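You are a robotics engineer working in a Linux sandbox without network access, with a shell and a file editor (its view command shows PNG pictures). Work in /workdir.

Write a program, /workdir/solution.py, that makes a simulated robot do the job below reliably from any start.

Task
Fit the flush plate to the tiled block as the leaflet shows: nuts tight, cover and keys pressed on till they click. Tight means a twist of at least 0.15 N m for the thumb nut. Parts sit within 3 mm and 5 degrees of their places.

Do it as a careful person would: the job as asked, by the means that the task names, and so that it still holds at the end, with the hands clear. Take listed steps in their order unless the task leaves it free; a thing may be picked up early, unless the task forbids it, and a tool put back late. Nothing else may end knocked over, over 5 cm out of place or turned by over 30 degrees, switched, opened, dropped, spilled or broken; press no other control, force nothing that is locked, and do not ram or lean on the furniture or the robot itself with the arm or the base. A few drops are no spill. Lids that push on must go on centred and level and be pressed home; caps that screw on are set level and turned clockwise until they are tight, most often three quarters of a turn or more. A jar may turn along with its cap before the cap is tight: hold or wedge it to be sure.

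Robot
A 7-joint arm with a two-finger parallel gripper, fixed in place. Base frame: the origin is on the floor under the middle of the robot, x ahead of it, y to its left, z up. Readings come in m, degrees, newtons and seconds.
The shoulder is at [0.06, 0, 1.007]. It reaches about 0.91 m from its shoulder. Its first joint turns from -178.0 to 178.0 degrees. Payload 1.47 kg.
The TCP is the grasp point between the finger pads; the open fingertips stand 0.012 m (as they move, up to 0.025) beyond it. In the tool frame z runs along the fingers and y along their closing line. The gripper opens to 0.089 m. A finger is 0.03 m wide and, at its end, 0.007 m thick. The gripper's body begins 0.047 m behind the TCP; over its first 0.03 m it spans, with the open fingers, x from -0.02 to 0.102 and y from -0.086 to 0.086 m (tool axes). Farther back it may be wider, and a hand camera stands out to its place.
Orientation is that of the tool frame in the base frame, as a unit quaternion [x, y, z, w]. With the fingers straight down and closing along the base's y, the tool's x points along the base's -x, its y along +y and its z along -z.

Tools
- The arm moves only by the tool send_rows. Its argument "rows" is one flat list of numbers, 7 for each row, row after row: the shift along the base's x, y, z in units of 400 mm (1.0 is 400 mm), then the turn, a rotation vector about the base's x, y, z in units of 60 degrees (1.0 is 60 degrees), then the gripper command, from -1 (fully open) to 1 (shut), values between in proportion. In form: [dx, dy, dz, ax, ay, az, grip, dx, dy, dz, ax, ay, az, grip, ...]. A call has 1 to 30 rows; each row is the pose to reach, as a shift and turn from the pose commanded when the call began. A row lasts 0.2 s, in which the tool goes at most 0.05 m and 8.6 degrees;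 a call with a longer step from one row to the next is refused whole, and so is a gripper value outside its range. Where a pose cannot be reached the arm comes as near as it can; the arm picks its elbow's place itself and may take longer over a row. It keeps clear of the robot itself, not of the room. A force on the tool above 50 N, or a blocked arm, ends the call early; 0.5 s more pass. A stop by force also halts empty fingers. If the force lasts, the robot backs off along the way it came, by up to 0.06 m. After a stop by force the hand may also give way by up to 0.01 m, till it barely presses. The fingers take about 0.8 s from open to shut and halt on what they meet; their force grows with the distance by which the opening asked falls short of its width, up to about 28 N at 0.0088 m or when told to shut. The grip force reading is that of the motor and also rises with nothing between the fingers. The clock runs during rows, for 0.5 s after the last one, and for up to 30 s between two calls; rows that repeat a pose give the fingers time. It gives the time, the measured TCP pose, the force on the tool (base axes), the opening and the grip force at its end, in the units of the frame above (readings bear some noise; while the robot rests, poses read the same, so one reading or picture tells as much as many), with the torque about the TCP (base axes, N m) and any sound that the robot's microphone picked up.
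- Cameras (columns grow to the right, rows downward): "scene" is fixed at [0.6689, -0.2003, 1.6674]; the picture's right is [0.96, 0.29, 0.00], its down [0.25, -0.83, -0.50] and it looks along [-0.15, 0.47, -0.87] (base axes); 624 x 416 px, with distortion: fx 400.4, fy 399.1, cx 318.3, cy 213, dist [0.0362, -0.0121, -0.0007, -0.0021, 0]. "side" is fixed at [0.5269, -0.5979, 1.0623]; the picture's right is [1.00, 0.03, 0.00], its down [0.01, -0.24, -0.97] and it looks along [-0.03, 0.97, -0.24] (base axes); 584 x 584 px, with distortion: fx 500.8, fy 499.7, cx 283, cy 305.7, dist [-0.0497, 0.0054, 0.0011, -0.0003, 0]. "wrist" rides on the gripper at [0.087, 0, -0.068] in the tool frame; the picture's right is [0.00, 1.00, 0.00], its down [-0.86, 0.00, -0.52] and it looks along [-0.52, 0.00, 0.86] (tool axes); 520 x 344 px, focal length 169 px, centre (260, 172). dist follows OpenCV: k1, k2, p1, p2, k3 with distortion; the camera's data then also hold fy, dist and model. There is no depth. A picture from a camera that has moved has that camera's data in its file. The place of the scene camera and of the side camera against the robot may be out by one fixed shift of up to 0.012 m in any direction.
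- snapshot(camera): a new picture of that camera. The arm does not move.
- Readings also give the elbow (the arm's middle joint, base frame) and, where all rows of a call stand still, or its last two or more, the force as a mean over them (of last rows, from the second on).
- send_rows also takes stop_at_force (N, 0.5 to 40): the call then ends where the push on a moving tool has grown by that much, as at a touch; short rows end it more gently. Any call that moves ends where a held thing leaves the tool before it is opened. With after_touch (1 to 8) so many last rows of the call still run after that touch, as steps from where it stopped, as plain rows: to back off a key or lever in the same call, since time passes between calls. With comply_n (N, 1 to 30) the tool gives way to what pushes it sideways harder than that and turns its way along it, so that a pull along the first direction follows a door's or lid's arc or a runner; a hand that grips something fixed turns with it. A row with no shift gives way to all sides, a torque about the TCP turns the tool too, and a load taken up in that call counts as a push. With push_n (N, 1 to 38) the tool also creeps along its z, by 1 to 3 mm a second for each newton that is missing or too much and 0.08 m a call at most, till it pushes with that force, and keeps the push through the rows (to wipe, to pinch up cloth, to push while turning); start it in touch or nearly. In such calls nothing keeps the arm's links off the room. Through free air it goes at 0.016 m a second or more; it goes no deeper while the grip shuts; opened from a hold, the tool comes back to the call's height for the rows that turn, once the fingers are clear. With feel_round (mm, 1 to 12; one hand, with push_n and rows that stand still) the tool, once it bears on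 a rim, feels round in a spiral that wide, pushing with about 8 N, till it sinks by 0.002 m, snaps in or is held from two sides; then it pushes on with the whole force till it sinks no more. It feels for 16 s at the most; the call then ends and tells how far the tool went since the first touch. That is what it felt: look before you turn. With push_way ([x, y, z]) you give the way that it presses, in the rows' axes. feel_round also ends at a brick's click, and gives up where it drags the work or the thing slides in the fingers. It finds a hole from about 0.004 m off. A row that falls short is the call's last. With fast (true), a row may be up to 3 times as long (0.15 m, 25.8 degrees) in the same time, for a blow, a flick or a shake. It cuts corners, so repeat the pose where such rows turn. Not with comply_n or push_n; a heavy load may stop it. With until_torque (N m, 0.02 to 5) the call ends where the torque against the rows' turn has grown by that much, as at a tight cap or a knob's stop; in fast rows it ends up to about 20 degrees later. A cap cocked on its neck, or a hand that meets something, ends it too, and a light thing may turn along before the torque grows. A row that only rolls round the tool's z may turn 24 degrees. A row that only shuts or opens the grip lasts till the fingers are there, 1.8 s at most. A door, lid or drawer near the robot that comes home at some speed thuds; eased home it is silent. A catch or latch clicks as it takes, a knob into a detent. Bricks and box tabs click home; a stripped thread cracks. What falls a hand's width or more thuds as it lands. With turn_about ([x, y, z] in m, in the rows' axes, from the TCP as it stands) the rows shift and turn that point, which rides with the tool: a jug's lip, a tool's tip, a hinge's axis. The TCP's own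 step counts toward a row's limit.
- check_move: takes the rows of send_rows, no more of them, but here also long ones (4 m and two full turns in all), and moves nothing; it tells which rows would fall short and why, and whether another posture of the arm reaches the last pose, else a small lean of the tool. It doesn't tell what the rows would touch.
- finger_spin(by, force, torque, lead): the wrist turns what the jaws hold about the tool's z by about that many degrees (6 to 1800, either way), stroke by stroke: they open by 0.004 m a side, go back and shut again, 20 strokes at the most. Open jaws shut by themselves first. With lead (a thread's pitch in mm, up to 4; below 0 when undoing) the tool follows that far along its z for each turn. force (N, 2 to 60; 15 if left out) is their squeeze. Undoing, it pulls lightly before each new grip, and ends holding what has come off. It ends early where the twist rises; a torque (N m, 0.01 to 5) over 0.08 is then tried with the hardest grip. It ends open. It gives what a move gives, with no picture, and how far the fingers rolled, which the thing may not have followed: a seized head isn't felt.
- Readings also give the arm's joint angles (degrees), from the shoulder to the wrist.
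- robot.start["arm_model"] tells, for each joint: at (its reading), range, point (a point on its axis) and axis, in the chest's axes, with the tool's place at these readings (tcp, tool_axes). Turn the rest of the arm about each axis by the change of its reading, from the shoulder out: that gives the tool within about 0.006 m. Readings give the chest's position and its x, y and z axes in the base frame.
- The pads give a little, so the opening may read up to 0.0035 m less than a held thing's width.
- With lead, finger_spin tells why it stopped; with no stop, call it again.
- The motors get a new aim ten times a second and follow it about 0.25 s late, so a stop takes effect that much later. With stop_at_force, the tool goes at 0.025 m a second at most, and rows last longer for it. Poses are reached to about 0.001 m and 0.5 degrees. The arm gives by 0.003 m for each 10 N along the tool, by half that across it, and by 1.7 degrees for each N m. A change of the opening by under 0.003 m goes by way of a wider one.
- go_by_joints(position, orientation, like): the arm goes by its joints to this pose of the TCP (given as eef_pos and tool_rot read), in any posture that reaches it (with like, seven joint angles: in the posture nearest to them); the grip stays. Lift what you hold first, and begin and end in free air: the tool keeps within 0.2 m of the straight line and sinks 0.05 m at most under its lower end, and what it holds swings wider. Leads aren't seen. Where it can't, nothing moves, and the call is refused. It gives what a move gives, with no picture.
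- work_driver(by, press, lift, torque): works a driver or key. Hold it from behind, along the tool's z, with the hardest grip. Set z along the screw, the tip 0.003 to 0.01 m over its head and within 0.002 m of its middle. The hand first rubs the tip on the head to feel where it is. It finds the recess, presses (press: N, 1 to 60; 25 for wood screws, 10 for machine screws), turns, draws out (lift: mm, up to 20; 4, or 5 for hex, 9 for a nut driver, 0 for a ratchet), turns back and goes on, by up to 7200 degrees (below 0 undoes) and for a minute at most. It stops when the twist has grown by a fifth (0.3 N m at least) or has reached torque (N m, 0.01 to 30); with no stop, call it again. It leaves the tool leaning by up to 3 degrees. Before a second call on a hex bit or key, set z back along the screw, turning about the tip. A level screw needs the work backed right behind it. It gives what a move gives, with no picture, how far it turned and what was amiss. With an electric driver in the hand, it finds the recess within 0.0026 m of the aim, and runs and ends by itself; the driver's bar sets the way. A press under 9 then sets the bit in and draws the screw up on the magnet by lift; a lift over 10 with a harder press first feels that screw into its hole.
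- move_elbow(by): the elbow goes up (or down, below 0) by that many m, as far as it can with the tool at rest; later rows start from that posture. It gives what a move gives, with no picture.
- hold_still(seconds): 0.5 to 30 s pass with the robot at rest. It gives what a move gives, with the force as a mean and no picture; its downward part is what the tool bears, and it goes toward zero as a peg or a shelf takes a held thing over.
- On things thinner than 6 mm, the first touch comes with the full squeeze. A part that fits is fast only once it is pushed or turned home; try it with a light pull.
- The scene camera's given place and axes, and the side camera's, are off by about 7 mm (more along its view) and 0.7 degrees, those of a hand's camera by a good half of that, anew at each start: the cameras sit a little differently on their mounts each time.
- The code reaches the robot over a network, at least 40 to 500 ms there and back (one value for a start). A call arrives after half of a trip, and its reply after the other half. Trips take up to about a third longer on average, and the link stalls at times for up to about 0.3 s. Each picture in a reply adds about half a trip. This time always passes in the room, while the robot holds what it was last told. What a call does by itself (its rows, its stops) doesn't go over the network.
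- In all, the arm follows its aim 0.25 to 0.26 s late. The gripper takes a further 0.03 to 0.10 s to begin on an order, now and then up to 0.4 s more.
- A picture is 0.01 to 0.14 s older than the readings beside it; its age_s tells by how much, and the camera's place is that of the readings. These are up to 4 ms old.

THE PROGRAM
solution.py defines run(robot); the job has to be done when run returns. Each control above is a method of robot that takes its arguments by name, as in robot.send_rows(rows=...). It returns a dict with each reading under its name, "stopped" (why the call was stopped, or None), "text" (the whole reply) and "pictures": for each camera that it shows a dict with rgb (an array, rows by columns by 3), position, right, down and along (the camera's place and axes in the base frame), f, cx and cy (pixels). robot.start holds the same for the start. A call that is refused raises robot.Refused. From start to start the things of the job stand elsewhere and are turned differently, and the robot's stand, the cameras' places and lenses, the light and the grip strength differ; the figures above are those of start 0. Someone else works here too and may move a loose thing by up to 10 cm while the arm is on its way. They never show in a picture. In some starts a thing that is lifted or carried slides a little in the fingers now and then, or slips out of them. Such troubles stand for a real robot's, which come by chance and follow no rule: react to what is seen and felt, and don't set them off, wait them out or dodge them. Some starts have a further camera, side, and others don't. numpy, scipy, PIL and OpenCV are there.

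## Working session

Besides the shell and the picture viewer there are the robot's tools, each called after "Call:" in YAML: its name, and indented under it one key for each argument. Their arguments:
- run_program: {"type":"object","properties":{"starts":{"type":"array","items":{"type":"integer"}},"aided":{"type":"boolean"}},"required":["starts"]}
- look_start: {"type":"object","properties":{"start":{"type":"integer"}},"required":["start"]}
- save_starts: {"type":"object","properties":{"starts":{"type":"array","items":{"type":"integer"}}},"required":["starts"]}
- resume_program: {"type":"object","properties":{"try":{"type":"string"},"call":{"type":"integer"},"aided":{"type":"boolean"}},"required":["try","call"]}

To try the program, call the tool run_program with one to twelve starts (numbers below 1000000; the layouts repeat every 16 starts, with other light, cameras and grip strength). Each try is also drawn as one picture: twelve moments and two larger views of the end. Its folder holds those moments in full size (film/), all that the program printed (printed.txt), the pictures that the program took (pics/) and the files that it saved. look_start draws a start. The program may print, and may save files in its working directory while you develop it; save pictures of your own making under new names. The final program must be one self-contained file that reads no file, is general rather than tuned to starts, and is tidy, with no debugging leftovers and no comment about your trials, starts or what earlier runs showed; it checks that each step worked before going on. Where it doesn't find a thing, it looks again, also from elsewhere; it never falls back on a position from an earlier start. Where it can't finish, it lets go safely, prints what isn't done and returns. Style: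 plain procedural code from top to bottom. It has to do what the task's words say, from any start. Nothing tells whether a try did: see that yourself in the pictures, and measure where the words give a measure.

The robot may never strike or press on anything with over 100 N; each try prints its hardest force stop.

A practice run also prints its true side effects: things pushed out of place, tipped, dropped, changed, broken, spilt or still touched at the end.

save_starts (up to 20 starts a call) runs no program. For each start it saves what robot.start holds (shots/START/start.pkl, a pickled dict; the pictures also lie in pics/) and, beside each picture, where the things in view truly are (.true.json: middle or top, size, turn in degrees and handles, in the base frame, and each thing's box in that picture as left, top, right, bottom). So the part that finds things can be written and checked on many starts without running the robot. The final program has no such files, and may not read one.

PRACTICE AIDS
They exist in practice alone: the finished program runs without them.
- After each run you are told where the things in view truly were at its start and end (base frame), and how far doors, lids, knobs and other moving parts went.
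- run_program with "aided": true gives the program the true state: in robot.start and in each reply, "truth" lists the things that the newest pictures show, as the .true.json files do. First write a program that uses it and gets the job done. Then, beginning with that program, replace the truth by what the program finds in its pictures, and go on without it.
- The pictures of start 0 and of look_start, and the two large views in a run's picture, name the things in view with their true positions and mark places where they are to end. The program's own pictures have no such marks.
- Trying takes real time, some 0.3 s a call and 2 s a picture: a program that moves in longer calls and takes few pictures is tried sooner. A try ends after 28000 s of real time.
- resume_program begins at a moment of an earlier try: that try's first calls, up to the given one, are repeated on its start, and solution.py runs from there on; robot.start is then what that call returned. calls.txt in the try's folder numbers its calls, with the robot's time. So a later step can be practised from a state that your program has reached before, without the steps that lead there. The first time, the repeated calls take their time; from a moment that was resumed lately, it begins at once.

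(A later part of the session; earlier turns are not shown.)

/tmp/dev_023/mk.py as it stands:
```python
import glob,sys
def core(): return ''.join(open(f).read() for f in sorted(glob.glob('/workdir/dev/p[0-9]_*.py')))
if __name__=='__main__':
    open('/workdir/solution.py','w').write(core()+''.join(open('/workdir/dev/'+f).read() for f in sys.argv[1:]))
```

```bash
cd /workdir/dev; cat p5_find.py p6_parts.py
```

```text
# ---------------------------------------------------------------- finding the block and the parts

def block_candidates(view, plane, reach, step):
    top = OUTLINES["block"][OUTLINES["block"][:, 2] == 0]
    return search_outline(view, top, plane, reach, step, range(0, 180, 3), 3)


def confirm_block(guess):
    """Looks down on a likely place of the block; gives its pose and the view if it is there."""
    go_upright(pose_over(guess[:3, 3], 270))
    view = snapshot()
    for _, T in block_candidates(view, pose(*guess[:3, 3]), (260, 260), 2.5):
        for turned in (T, T @ pose(yaw=180)):
            T, quality = fit_outline([view], OUTLINES["block"], turned, (8, 8, 8, 0, 0, 3), (5, 3, 2, 1.5))
            red, blue = (colour_at(view, T, ring(x, -85, 0, 2, 0)[:, :3]) for x in (-26, 26))
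            if quality > 0.45 and red[0] / red[2] > 1.8 * blue[0] / blue[2]:
                return T, view
    return None


def find_block():
    """Tries the places that the first pictures suggest, then looks all round the robot."""
    plane = pose(350, 0, TABLE_HEIGHT + BLOCK_HEIGHT)
    views = [make_view(picture, state["opening"] if name == "wrist" else None)
             for name, picture in state["robot"].start["pictures"].items()]
    for direction in (None, 0, 50, -50, 100, -100):
        if direction is not None:
            go_upright(pose_over(apply(pose(*SHOULDER, direction), (500, 0, -250)), 400))
            views = [snapshot()]
        guesses = sorted((found for view in views for found in block_candidates(view, plane, (700, 900), 4)),
                         key=lambda found: -found[0])
        for _, guess in [g for g in guesses if 250 < np.linalg.norm(g[1][:2, 3] - SHOULDER[:2]) < 760][:2]:
            found = confirm_block(guess)
            if found:
                return found
    raise Trouble("the tiled block was not found")


def measure_block():
    """Finds the block, and from several views of it the wrist camera's true seat on the hand."""
    block, first = find_block()
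    outward = azimuth(block[:3, 3])
    views = [first]
    for x, distance, yaw, pitch in ((-70, 160, 0, 18), (70, 160, 0, 18), (0, 160, -75, 0), (0, 170, 0, -12), (0, 160, 75, 0)):
        go(camera_on(apply(block, (x, -10, 0)), distance, outward + yaw, pitch))
        views.append(snapshot())
    block, quality = fit_outline(views, OUTLINES["block"], block, (8, 8, 8, 0, 0, 3), (10, 8, 6, 4, 3, 2, 1.5, 1.5), mount=1)
    if quality < 0.55:
        raise Trouble("the views of the block do not agree")
    grey = np.mean([colour_at(view, block, rectangle(-110, 110, -68, 75, 0, 0, 10)[:, :3]) for view in views], 0)
    state.update(block=block, calibrated=True, table=block[2, 3] - BLOCK_HEIGHT, grey=grey)
    return quality


def poses_of(kind):
    return [thing["pose"] for thing in state["things"] if thing["kind"] == kind and thing["pose"] is not None]


def floor_at(position, kind):
    """The height of what a thing of this kind lies on at this place."""
    larger = list(HEIGHTS)[:min(list(HEIGHTS).index(kind), 5)]
    supports = [(state["block"], "block")][:len(larger)] + [(T, other) for other in larger for T in poses_of(other)]
    tops = [state["table"]]
    for T, other in supports:
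        x, y, _ = apply(inv(T), position)
        tops += [T[2, 3] + top for x0, x1, y0, y1, _, top in BOXES[other]
                 if x0 < x < x1 and y0 < y < y1 and min(x1 - x0, y1 - y0) > 21]
    return max(tops)


def looks_like(view, kind, T):
    """Whether the colours at this pose are those of that kind of thing."""
    def colour(points):
        return colour_at(view, T, points[:, :3]) / state["grey"]

    if kind == "nut":
        top, around = colour(ring(0, 0, 0, 7.5, 0)), colour(ring(0, 0, -5, 21, 0))
        return top.max() < 1.35 * top.min() and top.mean() < 1.6 and abs(around - top).max() > 0.12
    if kind == "rocker" or kind.endswith("key"):
        y = -10.5 if kind == "rocker" else 0
        body, dot = colour(line((0, 14, 0), (0, 28, 0), 0)), colour(ring(0, y, 0, 2, 0))
        marked = dot.mean() < 0.9 * body.mean() if kind == "rocker" else dot.max() < min(1.2 * dot.min(), 0.8 * body.mean())
        return marked and body.max() < 1.35 * body.min() and body.mean() > 1.1
    if kind == "holder":
        top = colour(rectangle(-12, 12, -6, 6, 0, 0))
        return top[0] > 1.12 * top[2]
    return True


def search_kind(view, kind, plane, reach, turn, count):
    """Searches for a kind of thing within reach of a plane's origin and up to that turn either way."""
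    size = np.linalg.norm(OUTLINES[kind][:, :2], axis=1).max()
    step = max(1.5, reach / 140, size / 45)
    angles = np.arange(-turn, turn, min(10, 150 * step / size))
    return search_outline(view, OUTLINES[kind], plane, (reach + size,) * 2, step, angles, count)


def spot(view, kind, middle, reach, floor):
    """Things of this kind that lie flat within reach of middle in the view, each with its merit."""
    if kind.endswith("rod"):
        return spot_rods([view], kind, middle, reach)
    found, eye = [], view["camera"][:3, 3]
    for score, T in search_kind(view, kind, pose(*middle[:2], floor + HEIGHTS[kind]), reach, SYMMETRY[kind] / 2, 4):
        if score < 0.4:
            break
        T[:3, 3] += (T[:3, 3] - eye) * (floor_at(T[:3, 3], kind) + HEIGHTS[kind] - T[2, 3]) / (T[2, 3] - eye[2])
        fits = [fit_thing([view], kind, start, (4, 4, 0.3, 0, 0, 0 if kind == "nut" else 6), axes=pose(*T[:3, 3]))
                for start in ([T, T @ pose(yaw=180)] if kind in ("cover", "rocker") else [T])]
        T, quality = max(fits, key=lambda fit: fit[1])
        if score + quality > 1.3 and looks_like(view, kind, T):
            found.append(((score + quality) / 2, T))
    return found


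def rod_guesses(eye, point, kind):
    """The ways in which a rod that is seen toward a point may hang in a hole, stand on its head, lie or lean."""
    def on_ray(z):
        return eye + (point - eye) * (z - eye[2]) / (point[2] - eye[2])

    def beside_ray(place):
        return np.linalg.norm(on_ray(place[2]) - place)

    if min(beside_ray(apply(state["block"], (x, -85, 0))) for x in (-26, 26)) < 4:
        return []
    holes = [P @ pose(side * x, 0, 7, roll=-90) for other, x in HOLES.items() for P in poses_of(other) for side in (-1, 1)]
    holes = [T for T in holes if beside_ray(T[:3, 3]) < 8]
    floors = {round(floor_at(on_ray(z + 7) + (x, y, 0), kind), 1) for z in state["table"] + np.arange(0, 80, 5)
              for x, y in ((0, 0), (12, 0), (-12, 0), (0, 12), (0, -12))}
    ways = [(yaw, slope) for yaw in range(0, 360, 12) for slope in (0, 20)] + [(0, 90)] * (not holes)
    guesses = [pose(*on_ray(floor + 7 + 8 * np.sin(np.radians(slope))), yaw, 0, slope) @ pose(y=-8)
               for floor in floors for yaw, slope in ways]
    return holes + [T for T in guesses if any(abs(floor_at(apply(T, (x, 0, 0)), kind) + 7 - T[2, 3]) < 1 for x in (0, -6, 6))]


def spot_rods(views, kind, middle, reach):
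    """Like spot, for the rods: they are known by their colour, however they lie or stand."""
    def merit(T, quality):
        return quality - abs(T[2, 1]) / 12 / len(views)

    plane = pose(*middle[:2], state["table"] + 15)
    flat, points, seen = flatten(tinted(views[0], kind), plane, (reach + 30,) * 2, 1.5)
    count, patches = cv2.connectedComponents(((flat[..., 0] > 20) & seen).astype(np.uint8))
    found = []
    for patch in (points[patches == number] for number in range(1, count)):
        place = apply(plane, patch.mean(0))
        x, y, _ = apply(inv(state["block"]), place)
        if 40 < len(patch) < 900 and (abs(x) > 250 or y < 165):
            guesses = sorted(rod_guesses(views[0]["camera"][:3, 3], place, kind),
                             key=lambda T: -merit(T, np.mean([overlap(view, kind, T) for view in views])))
            slack = (4, 4, 0.3, 3, 1, 10) if len(views) == 1 else (4, 4, 2, 10, 4, 10)
            fits = [fit_thing(views, kind, T, slack, axes=pose(*T[:3, 3], heading(T[:, 0]))) for T in guesses[:4]]
            found += [(merit(T, quality), T) for T, quality in fits if quality > 0.75]
    return found


def resting(kind, T, boxes):
    """The pose in which a thing comes to rest on the boxes if it is let down at the level pose T."""
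    under = np.vstack([box_points((x0 + 2, x1 - 2, y0 + 2, y1 - 2, z0, z0), 5) for x0, x1, y0, y1, z0, _ in BOXES[kind]])
    frames, low, high = boxes
    foot = np.einsum("bij,nj->nbi", frames[:, :3, :2], apply(T, under)[:, :2]) + frames[:, :3, 3]
    ends = (np.array([low, high])[:, None] - foot) / (frames[:, :3, 2] + 1e-9)
    bottom, top = ends.min(0).max(2), ends.max(0).min(2)
    needed = np.where(bottom < top, top, 0).max(1) - under[:, 2]
    z, *slopes = linprog([1, 0, 0], -np.c_[np.ones(len(under)), under[:, :2]], -needed, bounds=[(0, None)] + [(-0.6, 0.6)] * 2).x
    return pose(*T[:2, 3], z, heading(T[:, 0]), *(np.degrees(np.arctan(slopes)) * (-1, 1)))


def spot_fallen(views, thing, middle):
    """Like spot, for a thing that may have come down on others, and may lie aslant."""
    kind, boxes, view = thing["kind"], obstacles(thing), views[0]
    if kind.endswith("rod"):
        return spot_rods(views, kind, middle, 220)
    spacing, guesses, levels = 25 if kind in LARGE else 15, [], set()
    for x, y, yaw in itertools.product(range(-100, 101, spacing), range(-100, 101, spacing), range(0, SYMMETRY[kind], 30)):
        T = resting(kind, pose(middle[0] + x, middle[1] + y, 0, yaw), boxes)
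        if T[2, 3] < state["table"] + 100:
            if lean(T) < 5:
                levels.add(6 * round(T[2, 3] / 6))
            else:
                guesses += search_kind(view, kind, T, spacing / 2 + 5, min(16, SYMMETRY[kind] / 2), 1)
    for level in levels:
        guesses += search_kind(view, kind, pose(*middle[:2], level), 130, SYMMETRY[kind] / 2, 2)
    found = []
    for score, T in sorted(guesses, key=lambda guess: -guess[0])[:24]:
        T, quality = fit_thing(views, kind, T, (4, 4, 6, 6, 6, 4), (6, 4, 3, 2, 1.5, 1.5))
        trace("fallen?", T, score, quality)
        if quality > 0.6 and looks_like(views[0], kind, T):
            found.append((quality, T))
    return found


def spot_boards(views):
    """The places where green felt fills a board's outline, each with its merit."""
    plane = state["block"] @ pose(z=BOARD_HEIGHT - BLOCK_HEIGHT)
    flats, points, seen = map(np.array, zip(*[flatten(tinted(view, "board"), plane, (640, 360), 4) for view in views]))
    green = ((flats[..., 0] > 35) & seen).sum(0) / np.maximum(seen.sum(0), 1)
    offsets = 4 * (np.arange(-56, 57) + 1j * np.arange(-56, 57)[:, None])
    scores = {}
    for angle in range(0, 180, 2):
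        local = offsets * np.exp(-1j * np.radians(angle))
        outside = np.maximum(abs(local.real) - 128, abs(local.imag) - 135.5)
        scores[angle] = correlate(green, (outside < 0) - 3.0 * (abs(outside - 13) < 11)) / (outside < 0).sum()
    fits = [fit_thing(views, "board", shifted(T, z=HEIGHTS["board"] - BOARD_HEIGHT), (3, 3, 0.1, 0, 0, 2))
            for score, T in best_poses(scores, plane, points[0], 2, 220) if score > 0.3]
    return [(quality, T) for T, quality in fits if quality > 0.4]


def assign(things, found):
    """Gives each of the things one of the poses found, the best first, that no twin of it has."""
    for thing in things:
        thing["pose"] = None
    for thing in things:
        taken = poses_of(thing["kind"])
        free = [one for one in found if all(gap(one[1], T)[0] > 14 for T in taken)]
        if free:
            thing["pose"] = max(free, key=lambda one: one[0])[1]


def look_down(place, height):
    """A picture from that height over the table, with the hand empty."""
    T = pose_over(np.r_[place[:2], state["table"]], height)
    state["grip"] = FULL_OPENING
    if gap(state["aim"], T)[0] > 15:
        travel(T)
    return snapshot()


def spot_all(views, middles):
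    """Finds all loose things in the views, the larger first. Boards and holder are then settled."""
    for kind in HEIGHTS:
        things = [thing for thing in state["things"] if thing["kind"] == kind and not thing["settled"]]
        if things:
            assign(things, spot_boards(views) if kind == "board" else
                   [one for view, middle in zip(views, middles) for one in spot(view, kind, middle, 280, state["table"] + 3)])
        for thing in things:
            thing["settled"] = kind not in SEATS and thing["pose"] is not None


def survey():
    """Looks down on the table from place to place till all that is loose is found."""
    views, middles = [], []
    for places in SURVEYS:
        for x, y in places:
            middles.append(apply(state["block"], (x, y, -BLOCK_HEIGHT)))
            views.append(look_down(middles[-1], 280))
        spot_all(views, middles)
        if all(thing["pose"] is not None for thing in state["things"]):
            return


def find_near(thing):
    """Looks down on where the thing should be and follows it if it is off; gives the view, or None."""
    kind = thing["kind"]
    for _ in range(3):
        before = thing["pose"]
        if before is None:
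            return None
        middle = before[:3, 3]
        view = look_down(middle, 225)
        found = spot(view, kind, middle, 130, floor_at(middle, kind))
        T, quality = fit_thing([view], kind, before, (1, 1, 0.3, 0.3, 0.3, 1), (2, 1.5, 1.5))
        if quality > 0.65 and looks_like(view, kind, T):
            found.append((quality + 0.1, T))
        assign([thing], [(merit - gap(T, before)[0] / 400, T) for merit, T in found])
        trace("locate", kind, thing["pose"], len(found), quality)
        if thing["pose"] is not None and gap(thing["pose"], before)[0] < 40:
            return view
    return None


def find_fallen(thing, place):
    """Looks at a place from above and aslant for the thing, however it lies; gives a view, or None."""
    views = [look_down(place, 270)]
    T = camera_on(np.r_[place[:2], state["table"] + 25], 260, azimuth(place) + 50, 0)
    if posture_for(T) is not None:
        travel(T)
    views.append(snapshot())
    assign([thing], spot_fallen(views, thing, place))
    trace("fallen", thing["pose"]); truth(thing["kind"])
    return find_near(thing)


def locate(thing):
    """Finds the thing: where it should be, else along the way that it was carried, else anywhere."""
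    places = [T[:3, 3] for T in (thing["pose"],) if T is not None] + thing.pop("way", [])
    view = find_near(thing)
    for place in places:
        view = view or find_fallen(thing, place)
    if view is None:
        survey()
        view = find_near(thing) or find_fallen(thing, state["block"][:3, 3])
    if view is None:
        raise Trouble("the %s was not found" % thing["kind"])
    return view


def share_in_sight(T, thing, view=None):
    """How much of the thing the wrist camera can see with the tool at T; given a view, past the fingers too."""
    points = apply(thing["pose"], surface(thing["kind"]))
    clear = in_sight((T @ MOUNT)[:3, 3], points, thing["kind"])
    return (clear & visible(view, project(view, points)) if view else clear).mean()


def look_across(thing):
    """A slanting picture of a rod from its side, which tells its height and its slope."""
    middle = apply(thing["pose"], (0, 10, 0))
    options = []
    for yaw, pitch in itertools.product(range(-120, 121, 15), (0, 12)):
        T = camera_on(middle, 185, azimuth(middle) + yaw, pitch)
        if posture_for(T) is not None:
            across = np.linalg.norm(np.cross(T[:3, 1], thing["pose"][:3, 0]))
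            options.append((share_in_sight(T, thing) ** 2 * (0.5 + across) - abs(yaw) / 500 - pitch / 60, T))
    if options:
        travel(max(options, key=lambda option: option[0])[1])
    return snapshot()


def recheck_block():
    """Measures the block again and, if it has moved, moves the fitted parts' poses with it."""
    before = state["block"]
    T, quality = fit_thing([look_down(before[:3, 3], 300)], "block", before, (5, 5, 0.1, 0, 0, 3), (6, 4, 3, 2, 1.5, 1.5))
    trace("block again", T, quality)
    if quality < 0.5:
        T = find_block()[0]
    distance, angle = gap(T, before)
    if distance > 1.5 or angle > 1:
        state["block"] = pose(*T[:2, 3], before[2, 3], heading(T[:, 0]))
        for thing in state["things"]:
            if thing["settled"] and thing["kind"] in SEATS:
                thing["pose"] = state["block"] @ inv(before) @ thing["pose"]
```

```bash
cd /workdir/dev; cat p7_plan.py
```

```text
# ---------------------------------------------------------------- planning a grip

TIGHT = 25.0  # the cost of a grip at which the hand may brush what lies beside the part


def box_points(box, spacing):
    counts = [int(np.ceil((high - low) / spacing)) + 1 for low, high in zip(box[::2], box[1::2])]
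    grid = np.stack(np.meshgrid(*[np.linspace(*ends) for ends in zip(box[::2], box[1::2], counts)]), -1).reshape(-1, 3)
    return grid[((grid == box[::2]) | (grid == box[1::2])).any(1)]


@functools.cache
def hand_points(opening):
    """Points on the fingers, the gripper's body, the camera and the wrist, in the tool's frame."""
    tip = finger_length(opening)
    profile = ((0, 7), (5, 7.7), (10, 8.3), (16, 9), (23, 10), (31, 11), (39, 12), (46, 19), (53, 26), (60, 33))
    fingers = [(x, side * (opening / 2 + y), tip - s) for side in (-1, 1) for x in range(-15, 16, 5)
               for s, outer in profile for y in (0, outer)]
    span = opening / 2 + 42
    boxes = [(-25, 27, -span, span, -77, -45), (-38, 38, -55, 55, -150, -70), (-57, 0, -35, 35, -123, -83),
             (27, 76, -50, 50, -100, -58), (76, 112, -50, 50, -110, -74), (-48, 48, -48, 48, -300, -150)]
    return np.vstack([fingers] + [box_points(box, 25) for box in boxes])


def obstacles(but=None):
    """All known boxes in the room: their frames' inverses, their low and their high corners."""
    block = state["block"]
    placed = [(block, box) for box in BOXES["block"] + [(-900, 900, -400, 500, -90, -BLOCK_HEIGHT)]]
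    placed.append((block @ pose(0, 165, -BLOCK_HEIGHT, roll=-20), (-230, 250, 0, 200, -50, 285)))
    placed += [(thing["pose"], box) for thing in state["things"] if thing is not but and thing["pose"] is not None
               for box in BOXES[thing["kind"]]]
    corners = np.array([box for _, box in placed], float)
    return np.array([inv(T) for T, _ in placed]), corners[:, ::2], corners[:, 1::2]


def clearance(points, boxes):
    """The least distance of the points from the boxes. Room above a box counts four times."""
    frames, low, high = boxes
    local = np.einsum("bij,nj->nbi", frames[:, :3, :3], points[points[:, 2] < state["table"] + 290], optimize=True)
    outside = np.maximum(low - frames[:, :3, 3] - local, local + frames[:, :3, 3] - high)
    outside *= np.where(abs(frames[:, :3, 2]) > 0.9, 4, 1)
    return (np.linalg.norm(np.maximum(outside, 0), axis=2) + np.minimum(outside.max(2), 0)).min(initial=99)


def grip_at(x, y, z, low, yaw, pitch, width, cost=0.0):
    """A grip in the part's frame: the pads centre on (x, y, z), and reach down to the height low."""
    p, depth = np.radians(abs(pitch)), z - low
    back = depth * np.tan(p)
    ahead = min(depth / max(np.tan(p), 1e-6), 30 / np.cos(p) - back)
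    side = 1 if pitch >= 0 else -1
    corner = apply(pose(x, y, low, yaw), (-side * (ahead - back) / 2, 0, 0))
    T = hand((0, 0, 0), yaw, pitch)
    return {"pose": shifted(T, *(corner - apply(T, (-15 * side, 0, finger_length(width))))), "width": width,
            "cost": cost + abs(pitch) / 8}


@functools.cache
def fitting_grips(kind):
    """The ways to hold a part so that it can be fitted."""
    pitches = (0, 10, -10, 18, -18)
    if kind == "rocker":
        return [grip_at(0, y, z, low, yaw, pitch, 16, abs(y + 9) / 10 + z / 1.5 + 3.4) for yaw in (90, -90) for pitch in pitches
                for y in (-9, -13) for z, low in ((-5, -13), (-1, -6))]
    if kind == "guide plate":
        return [grip_at(0, 0, 8, 1.6, yaw, pitch, 10) for yaw in (90, -90) for pitch in pitches]
    if kind == "frame":
        return [grip_at(0, y, 8, 1.6, yaw, pitch, 12) for y in (-49, 49) for yaw in (0, 180) for pitch in pitches]
    if kind == "cover":
        return [grip_at(3.1, 0, -4, -9, yaw, pitch, 11.8) for yaw in (90, -90) for pitch in pitches]
    if kind == "nut":
        return [grip_at(0, 0, -3, -9, yaw, 0, 24) for yaw in range(0, 360, 15)]
    if kind.endswith("key"):
        across = 51 if kind == "large key" else 37
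        return [grip_at(0, 0, -2, -6, yaw, 0, 64 if yaw % 180 == 0 else across, 1) for yaw in (0, 90, 180, -90)]
    lying = [grip_at(0, -5 if pitch > -20 else 0, 0, -5.5, -90, pitch, 14, abs(pitch + 18) / 4) for pitch in (-12, -18, -24, -30)]
    hanging = [grip_at(0, 0, 3, -3, yaw, 0, 14) for yaw in range(0, 360, 45)]
    return lying + [dict(grip, pose=pose(roll=90) @ grip["pose"]) for grip in hanging]


@functools.cache
def surface(kind):
    """Points all over a part."""
    if kind == "nut":
        return cylinder(2, *[(z, 12) for z in range(-11, 1)])
    if kind.endswith("rod"):
        return cylinder(1, (-7, 5.8), *[(y, 7) for y in np.linspace(-5.8, 7, 8)], *[(y, 3) for y in range(9, 32, 2)], (33, 2.4), (35.3, 1.6))
    return np.vstack([box_points(box, 20 if kind in LARGE else 2.5) for box in BOXES[kind]])


def pinch(x, y, z):
    """For points in tool axes about the fingertips: their middle and width between the pads, and how unsafe that hold is."""
    inner, outer = (abs(x) < 12.5) & (z < -2.6), (abs(x) < 16.5) & (z < 0.3)
    low, high = y[inner].min(), y[inner].max()
    width = np.ptp(y[outer])
    sides = [np.c_[x, z][inner & near] for near in (y < low + 0.4, y > high - 0.4)]
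    first, last = np.max([side.min(0) for side in sides], 0), np.min([side.max(0) for side in sides], 0)
    wedge, skew = width - (high - low), np.linalg.norm(np.maximum(first - last, 0)) / width
    return (y[outer].min() + y[outer].max()) / 2, width, 5 * wedge + 14 * skew + ((first[0] + last[0]) / 12) ** 2


def moving_grips(thing):
    """The ways to get hold of a small part as it lies, if only to move it to a better place."""
    T = thing["pose"]
    points, grips = surface(thing["kind"]) @ T[:3, :3].T, []
    yaws = np.r_[heading(T[:, 0]) + np.arange(0, 360, 15), heading(state["block"][:, 0]) + np.arange(0, 360, 90)]
    leans = ((0, 0), (18, 0), (-18, 0), (36, 0), (0, 7), (0, -7), (0, 15), (0, -15))
    for yaw, (pitch, roll) in itertools.product(yaws, leans):
        axes = hand(T[:3, 3], yaw, pitch, roll)
        x, y, z = (points @ axes[:3, :3]).T
        for aside, depth in itertools.product(np.arange(x.min() - 8, x.max() + 9, 3), (3.5, 4.5, 5.5, 7, 11)):
            tip = z[abs(x - aside) < 12.5].min() + depth
            middle, width, risk = pinch(x - aside, y, z - tip)
            if 5 < width < 76 and risk < 24:
                grips.append({"pose": inv(T) @ axes @ pose(aside, middle, tip - finger_length(width)), "width": round(width),
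                              "cost": risk + 30 / depth + width / 9 + abs(pitch) / 8 + abs(roll) / 2.5 + abs(aside) / 12})
    return grips


def posture_cost(T, width, gaps, boxes):
    """How awkward it is to have the hand at T, and the best of these gaps between pad and part."""
    turned = abs(wrap(hand_angles(T)[0] - azimuth(T[:3, 3])))
    costs = [(np.inf, 0)]
    for spare in gaps if turned < 160 and stretch(T) < LONGEST_STRETCH else ():
        room = clearance(apply(T, hand_points(width + 2 * spare)), boxes)
        if room < -1:
            break
        costs.append(((12 / min(room, 6) if room > 1 else TIGHT + 15 * (1 - room)) + 6 / spare + (turned / 90) ** 2, spare))
    return min(costs)


def usable(thing, start, grips):
    """The best of the grips for which the hand has room and reach. Those like a failed one cost more."""
    def cost(grip):
        gaps = [gap(grip["pose"], failed) for failed in thing["failed"]]
        return grip["cost"] + 8 * sum(distance < 8 and angle < 20 for distance, angle in gaps)

    boxes, found, roomy = obstacles(thing), [], 0
    for grip in sorted(grips, key=cost):
        T = start @ grip["pose"]
        there, spare = posture_cost(T, grip["width"], (2.5, 4, 6), boxes)
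        if there < np.inf and posture_for(T) is not None:
            found.append(dict(grip, cost=cost(grip) + there, spare=spare))
            roomy += there < TIGHT
            if roomy == 60:
                break
    return sorted(found, key=lambda grip: grip["cost"])[:60]


def plan_move(thing, grips, goals):
    """The best of the grips together with a goal that the thing can be brought to, or None."""
    boxes = obstacles(thing)
    options = [dict(grip, goal=goal, cost=grip["cost"] + extra + posture_cost(goal @ grip["pose"], grip["width"], (2,), boxes)[0])
               for grip in grips for goal, extra in goals]
    for option in sorted(options, key=lambda option: option["cost"]):
        if option["cost"] < np.inf and posture_for(option["goal"] @ option["pose"]) is not None:
            return option
    return None


def plan_fitting(thing, start, goals):
    return plan_move(thing, usable(thing, start, fitting_grips(thing["kind"])), goals)


def free_spots(thing):
    """Free places on the boards where the thing can be set down, the roomiest first."""
    spots = []
    for board in poses_of("board"):
        for x, y in itertools.product(range(-90, 91, 20), range(-100, 101, 20)):
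            place = apply(board, (x, y, 0))
            reach = np.linalg.norm(place[:2] - SHOULDER[:2])
            if 330 < reach < 640:
                room = min(free_radius(place, thing), 90)
                spots.append((abs(reach - 470) / 15 + np.linalg.norm(place - state["block"][:3, 3]) / 40 - room, place))
    return [place for _, place in sorted(spots, key=lambda spot: spot[0])]


def free_radius(place, but):
    """How far it is from a place to the nearest thing that stands up from the boards."""
    others = [(state["block"], "block")] + [(thing["pose"], thing["kind"]) for thing in state["things"]
                                            if thing is not but and thing["pose"] is not None and thing["kind"] != "board"]
    return min(np.linalg.norm(np.maximum(0, np.maximum(box[:4:2] - local, local - box[1:4:2])))
               for T, kind in others for local in [apply(inv(T), place)[:2]] for box in np.array(BOXES[kind]))


def stops_at(place, thing, goals):
    """The poses at a place on a board from which the thing, once let go, can be fitted; each with a cost."""
    floor, stops = state["table"] + BOARD_HEIGHT, []
    slopes = np.clip(Rotation.from_matrix(thing["pose"][:3, :3]).as_euler("ZYX", degrees=True)[1:], -30, 30)
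    for yaw in azimuth(place) + np.arange(0, 360, 45):
        onward = plan_fitting(thing, pose(*place[:2], floor + HEIGHTS[thing["kind"]], yaw), goals)
        if onward:
            T = pose(*place[:2], 0, yaw, *slopes)
            stops.append((shifted(T, z=floor + 2 - apply(T, surface(thing["kind"]))[:, 2].min()), onward["cost"]))
    return stops


def plan_staging(thing, goals, limit):
    """A move to a free spot from which the thing can then be fitted at less than that cost, or None."""
    kind = thing["kind"]
    grips = usable(thing, thing["pose"], fitting_grips(kind) if kind in LARGE else moving_grips(thing))
    for place in free_spots(thing)[:40:8] if grips else ():
        plan = plan_move(thing, grips, [stop for stop in stops_at(place, thing, goals) if stop[1] < limit])
        if plan:
            return plan
    return None


def choose_plan(thing, goals):
    """A plan to fit the thing at once or, where that is too awkward, to move it to a free spot first."""
    direct = plan_fitting(thing, thing["pose"], goals)
    cost = direct["cost"] if direct else np.inf
    staging = plan_staging(thing, goals, cost - 10) if cost > TIGHT + 8 else None
    if staging and staging["cost"] < cost + 20:
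        return dict(staging, final=False)
    if direct:
        return dict(direct, final=True)
    raise Trouble("there is no way to grip the %s" % thing["kind"])


def lowest(T):
    """The height of the empty hand's lowest point with the tool at T."""
    return apply(T, hand_points(round(state["opening"])))[:, 2].min()


def carrying_heights(steps):
    """For each tool pose, the tool's height at which hand and held thing just clear all that is near."""
    held, seat = state["held"]
    block = state["block"]
    placed = [(block, "block")] + [(thing["pose"], thing["kind"]) for thing in state["things"]
                                   if thing is not held and thing["pose"] is not None]
    corners = np.array([apply(inv(block) @ T, box_points(box, 999)) for T, kind in placed for box in BOXES[kind]])
    low, high = corners.min(1), corners.max(1)
    load, heights = np.vstack([hand_points(round(state["opening"])), apply(seat, surface(held["kind"]))]), []
    for T in steps:
        points = apply(inv(block) @ T, load)
        near = ((points[:, None, :2] > low[:, :2] - 18) & (points[:, None, :2] < high[:, :2] + 18)).all(2)
        heights.append(T[2, 3] + 12 + (np.where(near, high[:, 2], -BLOCK_HEIGHT).max(1) - points[:, 2]).max())
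    return maximum_filter1d(heights, 3)


def strained():
    """Whether the elbow or the wrist has strayed far from its middle."""
    joints = state["reply"]["joint angles"]
    return abs(joints[2]) > 35 or abs(joints[4]) > 55 or abs(joints[6]) > 150


def safe_level():
    """A height that is clear of everything on the table."""
    tops = [apply(thing["pose"], box_points(box, 300))[:, 2].max()
            for thing in state["things"] if thing["settled"] for box in BOXES[thing["kind"]]]
    return 16 + max([state["block"][2, 3] + 13] + tops)


def pass_over(T, within=12.0):
    """Goes up to the safe level, across, and down to T."""
    def raised(step):
        return within_reach(shifted(step, z=max(0, level - lowest(step))))

    here, level = state["aim"], safe_level()
    up, over = raised(here), raised(T)
    across = [raised(step) for step in path_through([over], 42, start=up)]
    go(*[up][:int(gap(up, here)[0] > 1)], *across, *[T][:int(gap(over, T)[0] > 1)], within=within)


def carry(T, within=12.0):
    """Brings the held thing to T gently and low over the table, so that it would not fall far."""
    here = state["aim"]
    base = min(here[2, 3], T[2, 3])
    first, last = (shifted(end, z=base - end[2, 3]) for end in (here, T))
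    steps = [first] + [within_reach(step) for step in path_through([last], 22, start=first)] + [last]
    heights = np.maximum(carrying_heights(steps), base)
    heights[:2] = np.maximum(heights[:2], here[2, 3])
    heights[-2:] = np.maximum(heights[-2:], T[2, 3])
    path = [shifted(step, z=height - base) for step, height in zip(steps, heights)] + [T]
    go(*[step for before, step in zip([here] + path, path) if step is T or max(gap(before, step)) > 0.5], within=within, stride=30)


def unwind():
    """Lifts the empty hand and brings the arm back into its easiest posture."""
    here, level = state["aim"], safe_level()
    go(shifted(here, z=max(1, level + 60 - lowest(here))))
    outward = unit(here[:2, 3] - SHOULDER[:2])
    reach = np.clip(np.linalg.norm(here[:2, 3] - SHOULDER[:2]), 380, 580)
    go_upright(hand((*SHOULDER[:2] + reach * outward, level + 100), heading(outward)))


def travel(T, within=12.0):
    """Goes to T over the things on the table. The hand tips onto its side only on the spot."""
    if np.linalg.norm(T[:2, 3] - state["aim"][:2, 3]) < 8 and gap(state["aim"], T)[1] < 10:
        return go(T, within=within)
    move = carry if state["held"] else pass_over
    tipped = [P for P in (state["aim"], T) if hand_angles(P)[1] > 50]
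    if len(tipped) == 1:
        move(hand(tipped[0][:3, 3] + (0, 0, 10 if state["held"] else 30), hand_angles(tipped[0])[0]))
    if strained() and not state["held"]:
        unwind()
    move(T, within)
```

```bash
cd /workdir/dev; cat p8_work.py p9_run.py mk.py dbg.py x9.py x7.py
```

```text
# ---------------------------------------------------------------- taking and carrying

def least_match(kind):
    """The share of a part's outline that a picture must show where the part is thought to be."""
    return 0.55 if kind in LARGE else 0.4


def drawn_back(T, distance):
    """The tool pose that far above T, in a direction along the pads."""
    return shifted(T, *(distance * unit((0, 0, 1) - T[:3, 1] * T[2, 1])))


def hover(thing, plan):
    """Brings the open hand to just over the place where it is to grip."""
    state["grip"] = plan["width"] + 2 * plan["spare"]
    travel(drawn_back(thing["pose"] @ plan["pose"], 28), within=3)


def refit(thing, views):
    """Measures the thing in all the views; the newest one must still show it there."""
    kind = thing["kind"]
    if kind.endswith("rod"):
        quality, T = max(spot_rods(views, kind, thing["pose"][:3, 3], 30), key=lambda one: one[0], default=(0, thing["pose"]))
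        rest = floor_at(T[:3, 3], kind) + HEIGHTS[kind]
        T = shifted(T, z=(rest - T[2, 3]) * (abs(rest - T[2, 3]) < 2.5))
    else:
        slack = (3, 3, 2, 2, 2, 0 if kind == "nut" else 3)
        T, quality = fit_thing(views, kind, thing["pose"], slack, (8, 5, 3, 2, 1.5, 1.5))
        quality = min(quality, fit_thing(views[-1:], kind, T, (0.01,) * 6, (1.5, 1.5))[1])
    trace("refit", kind, T, quality); truth(kind, T)
    if quality < least_match(kind):
        raise Trouble("the %s is not where it was" % kind)
    thing["pose"] = T if lean(T) > (5.5 if kind.endswith("rod") else 4) else pose(*T[:3, 3], heading(T[:, 0]))


def close_on(plan):
    """Shuts the fingers hard on a part that is to be fitted; step by step and lightly on one held by an edge."""
    width = 0 if plan["final"] or plan["width"] < 8 else plan["width"]
    set_opening(max(0, width - 5))
    while state["grip"] > 0 and state["opening"] < state["grip"] + 4:
        set_opening(max(0, state["opening"] - 5))


def take(thing, view, goals):
    """Measures the thing from further sides and grips it; gives the plan that it follows."""
    kind, views = thing["kind"], [view]
    if kind.endswith("rod"):
        views.append(look_across(thing))
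        refit(thing, views)
    hover(thing, choose_plan(thing, goals))
    views.append(snapshot())
    if share_in_sight(state["tool"], thing, views[-1]) > 0.4:
        refit(thing, views)
    plan = choose_plan(thing, goals)
    trace("plan", plan["final"], plan["cost"], plan["width"], plan["spare"], f1(hand_angles(inv(state["block"]) @ thing["pose"] @ plan["pose"])), f1(apply(plan["pose"], (0, 0, finger_length(plan["width"])))), plan["goal"])
    thing["failed"].append(plan["pose"])
    hover(thing, plan)
    target = thing["pose"] @ plan["pose"]
    go_exactly(drawn_back(target, 16))
    feel_to(target, 5)
    if state["tool"][2, 3] > target[2, 3] + 1:
        feel_to(target, 4)
    trace("down", target)
    if gap(state["tool"], target)[0] > 3:
        raise Trouble("the fingers met something beside the %s" % kind)
    close_on(plan)
    if not (plan["width"] - 4 if plan["final"] else 3.5) < state["opening"] < plan["width"] + (2.5 if plan["final"] else 5):
        raise Trouble("the fingers did not close on the %s" % kind)
    seat = inv(plan["pose"])
    x, _, z = (inv(state["tool"]) @ thing["pose"] - seat)[:3, 3]
    state.update(held=(thing, shifted(seat, x, 0, z)), width=state["opening"], taken_at=state["tool"])
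    if plan["final"] and not kind.endswith("rod") and see_hold()[1] < least_match(kind):
        raise Trouble("the fingers do not hold the %s as planned" % kind)
    if plan["final"]:
        thing["failed"].pop()
    return plan


def held_pose():
    return state["tool"] @ state["held"][1]


def tool_for(T):
    """The tool pose that puts the held thing at T."""
    return T @ inv(state["held"][1])


def still_gripped():
    return state["opening"] > state["width"] - 3


def see_hold():
    """The held thing's pose in the tool's frame as a new picture shows it, and how well it matches."""
    thing, seat = state["held"]
    view = snapshot()
    axes = view["tool"] @ pose(*seat[:3, 3])
    slack = (1, 0.3, 2, 0.3, 3, 0.3)
    fits = []
    for slide in (0, 4, 8, -4):
        T, quality = fit_thing([view], thing["kind"], view["tool"] @ pose(z=slide) @ seat, slack, (6, 4, 3, 2, 1.5, 1.5), axes)
        fits.append((quality - gap(T, view["tool"] @ seat)[0] / 40, quality, T))
        if fits[-1][0] > 0.7:
            break
    _, quality, T = max(fits, key=lambda fit: fit[0])
    trace("hold q", quality, "shift", f1((inv(view["tool"]) @ T - seat)[:3, 3]), "turn", f1(Rotation.from_matrix((inv(view["tool"]) @ T @ inv(seat))[:3, :3]).as_rotvec(degrees=True)), *held_truth(thing, view["tool"] @ seat))
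    return inv(view["tool"]) @ T, quality


def check_hold():
    """Makes sure that the thing is still in the fingers, and notes it if it has slid there."""
    thing, seat = state["held"]
    kind = thing["kind"]
    if not still_gripped():
        raise Trouble("the %s slipped out of the fingers" % kind)
    seen, quality = see_hold()
    if quality < least_match(kind):
        raise Trouble("the %s has moved too far in the fingers" % kind)
    across = np.linalg.norm(np.cross((seen - seat)[:3, 3], unit(seat[:3, 3] - MOUNT[:3, 3])))
    if across > 0.8 or gap(seen, seat)[1] > (1 if kind in LARGE else 3):
        state["held"] = thing, seen
        trace("SLID", across)


def lift(height=14.0):
    go(shifted(state["aim"], z=height), stride=7)


def let_go(spare=3.0):
    state["held"][0]["pose"] = held_pose()
    state["held"] = None
    set_opening(state["width"] + 2 * spare)
    go_by_joints(shifted(state["tool"], z=12), state["reply"]["joint angles"])
    go(shifted(state["aim"], z=14))


def set_down(tool, place):
    """Lowers the held thing till it touches near that tool pose, and leaves it lying at place."""
    thing = state["held"][0]
    if gap(state["tool"], tool)[0] > 3:
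        lift()
        travel(shifted(tool, z=20), within=3)
        feel_to(shifted(tool, z=-4), 3)
    trace("set down", held_pose())
    let_go()
    thing["pose"] = place


def recover(thing):
    """After a mishap: frees the hand, and puts what it still holds back where it lay."""
    note(state["robot"].hold_still(seconds=0.5))
    if state["held"] and still_gripped():
        set_down(state["taken_at"], thing["pose"])
    elif state["held"]:
        place, start = held_pose()[:3, 3], thing["pose"][:3, 3]
        state["held"] = None
        thing["way"] = list(np.linspace(start, place, int(np.linalg.norm(place - start) / 150) + 1, endpoint=False))
        thing["pose"] = pose(*place[:2], floor_at(place, thing["kind"]) + HEIGHTS[thing["kind"]])
        lift(25)
    else:
        set_opening(min(max(state["grip"], state["opening"] + 5), FULL_OPENING))
        lift(30)


# ---------------------------------------------------------------- fitting the parts

def fitted_pose(kind):
    """The measured pose of a fitted part, level and facing the same way as the block."""
    local = inv(state["block"]) @ poses_of(kind)[0]
    return state["block"] @ pose(local[0, 3], local[1, 3], 0, wrap(2 * heading(local[:, 0])) / 2)


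def seat_of(kind, x):
    """Where the part is to end."""
    base, y, z = SEATS[kind]
    return (state["block"] if base == "block" else fitted_pose(base)) @ pose(x, y, z, roll=-90 * kind.endswith("rod"))


def goals_for(kind, seat):
    """The poses at which the hand may leave the part, each with a cost."""
    if kind.endswith("rod"):
        return [(pose(*seat[:2, 3], seat[2, 3] + rise, azimuth(seat[:3, 3]) + 90 + yaw, 0, -90), abs(abs(yaw) - 85) / 10 + rise / 3)
                for yaw in (70, 85, 100, -70, -85, -100) for rise in (2, 16, 20, 24)]
    if kind == "nut":
        return [(seat @ pose(z=6, yaw=yaw), 0) for yaw in range(0, 360, 60)]
    return [(seat @ pose(yaw=yaw), 0) for yaw in range(0, 360, SYMMETRY[kind])]


def insert(kind, goal):
    """Lowers the held part into its place; where it catches, it lifts it, looks and feels again."""
    entry, enough = ENTRIES[kind]
    lift()
    travel(tool_for(shifted(goal, z=entry + 8)), within=3)
    for attempt in range(4):
        check_hold()
        go_exactly(tool_for(shifted(goal, z=entry + 1.5)))
        feel_to(tool_for(shifted(goal, z=-1.5)), 5)
        trace("lowered", held_pose())
        if attempt and held_pose()[2, 3] - goal[2, 3] > enough:
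            push(6, 0.4, feel_round=2 + attempt)
            trace("felt", held_pose(), state["reply"]["text"].split("chest axes")[1][50:200].replace("\n", " "))
        if held_pose()[2, 3] - goal[2, 3] <= enough and still_gripped():
            return
        go(tool_for(shifted(goal, z=entry + 6)), stride=5)
    raise Trouble("the %s does not go into its place" % kind)


def insert_rod(goal):
    """Lowers the held rod into its hole; where the tip lands beside the hole, it probes close by."""
    over = shifted(goal, z=state["block"][2, 3] + 41 - goal[2, 3])
    lift()
    travel(tool_for(shifted(over, z=6)), within=3)
    for along, across in ((0, 0), (2.5, 0), (-2.5, 0), (0, 2), (0, -2), (5, 0), (-5, 0)):
        aside = along * goal[:3, 2] + across * goal[:3, 0]
        go_exactly(tool_for(shifted(over, *aside)))
        feel_to(tool_for(shifted(goal, *aside + (0, 0, -1.5))), 3)
        trace("lowered", held_pose(), along, across)
        if not still_gripped():
            raise Trouble("the rod slipped out of the fingers")
        if held_pose()[2, 3] - state["block"][2, 3] < 33 or held_pose()[2, 3] < goal[2, 3] + 1:
            if along or across:
                feel_to(tool_for(shifted(goal, *aside / 2)), 3)
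            return
    raise Trouble("the rod does not go into its hole")


def press(point, force):
    """Presses on a point with the tips of the shut fingers."""
    T = hand(point + (0, 0, finger_length(0)), heading(state["block"][:, 1]))
    state["grip"] = 0
    travel(shifted(T, z=14), within=3)
    go_exactly(shifted(T, z=2.5))
    push(min(force, 4), 1.2)
    push(force)
    trace("pressed", force)
    go(shifted(T, z=14), stride=7)


def clicked():
    return 2 * sum(sound in ("snap", "click") for sound in state["sounds"]) > len(state["sounds"])


def click_on(kind, seat):
    """Presses the part till it is heard to click."""
    for x, force in ((0, 6), (0, 10), (-12, 12), (12, 12), (0, 16)):
        if not clicked():
            press(apply(seat, (3.1 + 7 * x if kind == "cover" else x, 0, 0)), force + 4 * (kind == "cover"))
    if not clicked():
        raise Trouble("the %s does not click on" % kind)


def screw_down():
    """Turns the held nut down its stud till the twist has reached its mark twice in a row."""
    state["held"][0]["pose"] = held_pose()
    state["held"], tight = None, 0
    for _ in range(8):
        reply = note(state["robot"].finger_spin(by=90 if tight else 1440, force=15, torque=NUT_TORQUE, lead=1.0))
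        state["grip"] = 34
        trace("spun", reply["fingers rolled"], f1(hand_angles(state["tool"])), reply["joint angles"][6])
        if reply["stopped"] and "twist" not in reply["stopped"]:
            break
        tight = tight + 1 if reply["stopped"] and (abs(reply["fingers rolled"]) < 30 or not tight) else 0
        if tight == 2:
            return lift(25)
    raise Trouble("the nut does not get tight")


def misfit(thing, seat):
    """How far the part is from its seat: across, upward, and in its angle."""
    kind = thing["kind"]
    off = inv(seat) @ thing["pose"]
    shift = (thing["pose"] - seat)[:3, 3]
    if kind.endswith("rod"):
        angle = np.degrees(np.arccos(np.clip(off[1, 1], -1, 1)))
    else:
        half = SYMMETRY[kind] / 2
        angle = max(lean(off), abs((heading(off[:, 0]) + half) % (2 * half) - half))
    return np.linalg.norm(shift[:2]), shift[2], angle


def measure_fit(thing, seat):
    """Measures the part from two sides; tells whether it sits in its place."""
    kind = thing["kind"]
    views = [snapshot()]
    state["grip"] = FULL_OPENING
    travel(camera_on(seat[:3, 3], 150, azimuth(seat[:3, 3]) + 40, 20))
    views.append(snapshot())
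    slack = (2, 4, 2, 0.5, 0, 0.5) if kind.endswith("rod") else (2, 2, 3, 3, 3, 0 if kind == "nut" else 2)
    fits = [fit_thing(views, kind, start, slack, (5, 3, 2, 1.5, 1.5)) for start in (seat, thing["pose"])]
    thing["pose"], quality = max(fits, key=lambda fit: fit[1])
    across, up, angle = misfit(thing, seat)
    trace("measured", kind, thing["pose"], quality, "off", across, up, angle); truth(kind, seat)
    return quality > 0.5 and np.hypot(across, max(up, -up / 2)) < (2.9 if kind.endswith("rod") else 2.2) and angle < 4


def put_in(kind, goal, seat):
    """Brings the held part to its seat and leaves it there."""
    state["sounds"] = []
    if kind.endswith("rod"):
        insert_rod(goal)
    elif kind != "nut" or np.linalg.norm((held_pose() - seat)[:2, 3]) > 4:
        insert(kind, goal)
    if kind == "nut":
        return screw_down()
    if kind == "cover":
        push(10)
    let_go()


def fit_once(thing, seat):
    """One go at fitting the part; tells whether it then sits in its place."""
    kind, fell = thing["kind"], "way" in thing
    view = locate(thing)
    across, up, angle = misfit(thing, seat)
    if kind == "nut" or not fell or across > 2.5 or up > 6 or angle > 6:
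        plan = take(thing, view, goals_for(kind, seat))
        if not plan["final"]:
            set_down(tool_for(plan["goal"]), plan["goal"])
            thing["failed"] = []
            return False
        put_in(kind, plan["goal"], seat)
    if kind in CLICKING:
        click_on(kind, seat)
    return measure_fit(thing, seat)


def fit_part(kind, x):
    """Does one step of the leaflet, and tries again where something goes wrong."""
    loose = [thing for thing in state["things"] if thing["kind"] == kind and not thing["settled"]]
    thing = min(loose, key=lambda thing: np.inf if thing["pose"] is None else gap(thing["pose"], seat_of(kind, x))[0])
    reason, shaken = "the %s does not sit in its place" % kind, False
    for attempt in range(16):
        try:
            if shaken:
                recover(thing)
                shaken = False
            if attempt % 4 == 3:
                recheck_block()
            seat = seat_of(kind, x)
            if fit_once(thing, seat):
                level = pose(*thing["pose"][:2, 3], seat[2, 3], heading(thing["pose"][:, 0]))
                return thing.update(settled=True, pose=seat if kind.endswith("rod") else level)
        except (Trouble, state["robot"].Refused) as trouble:
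            reason, shaken = str(trouble), True
            trace("TROUBLE", reason); truth(kind); give_up_early(reason)
    raise Trouble(reason)


# ---------------------------------------------------------------- the job

def set_up(robot):
    start = robot.start
    kinds = ["board", "board", "holder"] + [kind for kind, _ in STEPS]
    state.update(robot=robot, arm=start["arm_model"], chest=pose(*(1000 * np.array(start["chest position"]))), mount=MOUNT,
                 calibrated=False, grip=FULL_OPENING, offsets=[np.zeros(3)], held=None, sounds=[],
                 things=[{"kind": kind, "pose": None, "settled": False, "failed": []} for kind in kinds])
    note(start)


def withdraw():
    """Puts down what the hand still holds, and leaves the empty hand high over the table."""
    try:
        if state["held"]:
            recover(state["held"][0])
        if state["calibrated"]:
            unwind()
    except (Trouble, state["robot"].Refused) as trouble:
        print("The hand could not be drawn back: %s." % trouble)


def run(robot):
    set_up(robot)
    left = list(STEPS)
    try:
        measure_block()
        survey()
        while left:
            fit_part(*left[0])
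            del left[0]
        print("The flush plate is fitted.")
    except Exception as trouble:
        print("Stopped: %s. Not done: %s." % (trouble, ", ".join(kind for kind, _ in left)))
    withdraw()
import ast,glob,sys
DEV=('trace','truth','give_up_early')
def core(): return ''.join(open(f).read() for f in sorted(glob.glob('/workdir/dev/p[0-9]_*.py')))
def tidy():
    src=core(); drop=set(); keep=set()
    for node in ast.walk(ast.parse(src)):
        if isinstance(node,ast.Expr) and isinstance(node.value,ast.Call) and getattr(node.value.func,'id','') in DEV:
            drop|=set(range(node.lineno,node.end_lineno+1))
    out=''.join(l for i,l in enumerate(src.splitlines(True),1) if i not in drop)
    ast.parse(out); assert not any(w+'(' in out for w in DEV+('f1','held_truth'))
    return out
if __name__=='__main__':
    open('/workdir/solution.py','w').write(core()+''.join(open('/workdir/dev/'+f).read() for f in sys.argv[1:]) if sys.argv[1:] else tidy())
import pickle, time, traceback
_print = print
def print(*a, **k): _print(*a, file=open("trace.txt", "a"))
KEEP = ("mount", "calibrated", "block", "table", "grey", "tool", "aim", "grip", "opening", "things", "offsets", "held", "arm", "chest", "width")
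RNG = np.random.default_rng()
class Logged:
    """dev only: logs calls and saves pictures"""
    def __init__(self, robot):
        self.robot, self.start, self.Refused, self.n = robot, robot.start, robot.Refused, 0
    def __getattr__(self, name):
        def call(**kw):
            try:
                if name == "send_rows" and state.get("inject") and state["held"] and len(kw["rows"]) > 41 and "stop_at_force" not in kw:
                    rows = np.array(kw["rows"]).reshape(-1, 7); state["inject"] -= 1
                    k = RNG.integers(1, len(rows)); rows = rows[:k + 3]; rows[k:, 6] = max(-1, 1 - 2 * (state["opening"] + 7) / 89)
                    self.robot.send_rows(rows=rows.ravel().tolist()); self.n += 1
                    r = dict(self.robot.send_rows(rows=[0, 0, 0, 0, 0, 0, 1.0]), stopped="INJECTED drop at row %d of %d" % (k, len(kw["rows"]) // 7))
                else:
                    r = getattr(self.robot, name)(**kw)
            except self.Refused as e:
                open("log.txt", "a").write("REFUSED %s %s\n" % (name, e)); raise
            self.n += 1
            short = {k: (len(v) // 7 if k == "rows" else v) for k, v in kw.items()}
            with open("log.txt", "a") as f:
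                f.write("#%d %s %s [%s]\n" % (self.n, name, short, state.get("tag")))
                if name != "snapshot":
                    f.write("   " + r["text"].split("truth")[0].replace("\n", " | ")[:1100] + "\n")
            if "heard" in r["text"]: print("   HEARD", self.n, name, r.get("heard"))
            if name == "snapshot":
                state["truth"] = r.get("truth")
                rec = dict(n=self.n, pic=r["pictures"][kw["camera"]], w=state["opening"], truth=r.get("truth"), tag=state.get("tag"), t=state["reply"]["time_s"], eef=state["reply"]["eef_pos"],
                           st={k: v for k, v in state.items() if k in KEEP})
                self.k = getattr(self.__dict__.get("kk"), "real", 0); self.kk = self.k + 1
                with open("shots%02d.pkl" % (self.k // 50), "ab") as f: pickle.dump(rec, f)
            return r
        return call
def f1(v): return np.round(np.asarray(v, float), 1).tolist()
def rel(T):
    L = inv(state["block"]) @ T
    return f1(L[:3, 3]), f1(Rotation.from_matrix(L[:3, :3]).as_euler("ZYX", degrees=True))
def trace(*a):
    r = state["reply"]
    a = [("%s %s" % rel(x)) if isinstance(x, np.ndarray) and x.shape == (4, 4) else round(float(x), 2) if isinstance(x, (float, np.floating)) else x for x in a]
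    print("#%d %.0fs" % (state["robot"].n, r["time_s"]), *a, "| tcp", rel(state["tool"])[0] if "block" in state else r["eef_pos"], "F", f1(state["force"]), "w", f1(state["opening"]), (r["stopped"] or "")[:40], r.get("heard", ""))
TN={"rocker":"rocker","guide plate":"guide plate","frame":"mounting frame","nut":"thumb nut","red rod":"push rod","blue rod":"push rod","cover":"cover plate","large key":"large flush key","small key":"small flush key"}
def tc(t): return 1000 * np.array(t["centre"]) + np.mean(state["offsets"], 0)
def truth(kind=None, near=None):
    for t in state.get("truth") or []:
        if (t["name"] == TN[kind] if kind else t["name"] in TN.values()) and (near is None or np.linalg.norm(tc(t) - near[:3, 3]) < 30):
            print("   truth", t["name"], f1(apply(inv(state["block"]), tc(t))), "yaw", f1(wrap(t["yaw"] - heading(state["block"][:, 0]))), "tilt", t["tilt"], "z", f1(1000 * np.array(t["foot_top_z"]) - 786))
def held_truth(thing, T):
    k = thing["kind"]
    mid = apply(T, {"rocker": (0, 0, -8), "guide plate": (0, 0, 3.1), "frame": (0, 0, 3.5), "nut": (0, 0, -5.5), "cover": (0, 0, -11.9)}.get(k, (0, 14, 0) if "rod" in k else (0, 0, -8)))
    ts = [t for t in state.get("truth") or [] if t["name"] == TN[k]]
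    if not ts: return ()
    t = min(ts, key=lambda t: np.linalg.norm(tc(t) - mid))
    return "TRUE", f1(state["tool"][:3, :3].T @ (tc(t) - mid)), "tilt", t["tilt"]
def give_up_early(reason):
    state.setdefault("troubles", []).append((state.get("step"), reason[:60]))
    if state["troubles"].count(state["troubles"][-1]) >= 4: raise RuntimeError("often: " + reason)
def save(label):
    d = {k: v for k, v in state.items() if k not in ("robot", "reply")}; d["n"] = state["robot"].n
    pickle.dump(d, open("state_%s_%d.pkl" % (label, d["n"]), "wb"))
def begin(robot, resume=None):
    robot = Logged(robot)
    if resume:
        state.update(pickle.load(open("/workdir/runs/" + resume, "rb")), robot=robot); robot.n = state["n"]
        aim = state["aim"]
        note(robot.start if "eef_pos" in robot.start else robot.hold_still(seconds=0.5), aim)
    else:
        set_up(robot)


_run, _fit_part, _survey = run, fit_part, survey
def fit_part(kind, x):
    state.update(step=state.get("step", -1) + 1, tag=kind); save("step%d" % state["step"]); trace("STEP", state["step"], kind, 0)
    try:
        _fit_part(kind, x)
    except BaseException:
        print(traceback.format_exc()[-900:]); trace("STEPFAIL", kind); raise
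def survey():
    _survey()
    print("survey:", *["%s %s;" % (t["kind"], rel(t["pose"])[0] if t["pose"] is not None else None) for t in state["things"]])
def give_up_early(reason):
    state.setdefault("troubles", []).append((state.get("step"), reason[:40]))
    if state["troubles"].count(state["troubles"][-1]) >= 5: raise RuntimeError("five times: " + reason)
def run(robot):
    _run(Logged(robot))
    trace("END"); truth()
    _print(open("trace.txt").read().count("BY ROWS"), [l for l in open("trace.txt") if l.startswith(("Stopped", "The "))], state.get("troubles"))
def run(robot):
    begin(robot)
    out = []
    try:
        trace("block q", measure_block())
        survey()
        for step, (kind, x) in enumerate(STEPS):
            state.update(step=step, tag=kind); save("step%d" % step)
            if step == 4: continue
            state["inject"] = int(RNG.random() < 0.7); trace("STEP", step, kind, state["inject"])
            try:
                fit_part(kind, x)
            except (Trouble, RuntimeError) as e:
                trace("STEPFAIL", step, str(e)); out.append(step); state["inject"] = 0
                if state["held"]: recover(state["held"][0])
                if kind in LARGE: break
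                for t in state["things"]:
                    if t["kind"] == kind and not t["settled"] and t["pose"] is None: t.update(settled=True, pose=state["block"] @ pose(0, 300, -80))
        look_down(state["block"][:3, 3], 260); trace("END"); truth()
    except Exception:
        print(traceback.format_exc()[-900:]); _print("CRASH", state.get("step"), traceback.format_exc()[-100:])
    _print("failed steps", out)
```

```bash
cd /workdir/dev; python3 mk.py; python3 -c "import ast;ast.parse(open('/workdir/solution.py').read())"; wc -l /workdir/solution.py; python3 -m pyflakes /workdir/solution.py 2>&1 | head
```

```text
1645 /workdir/solution.py
python3.13: No module named pyflakes
```

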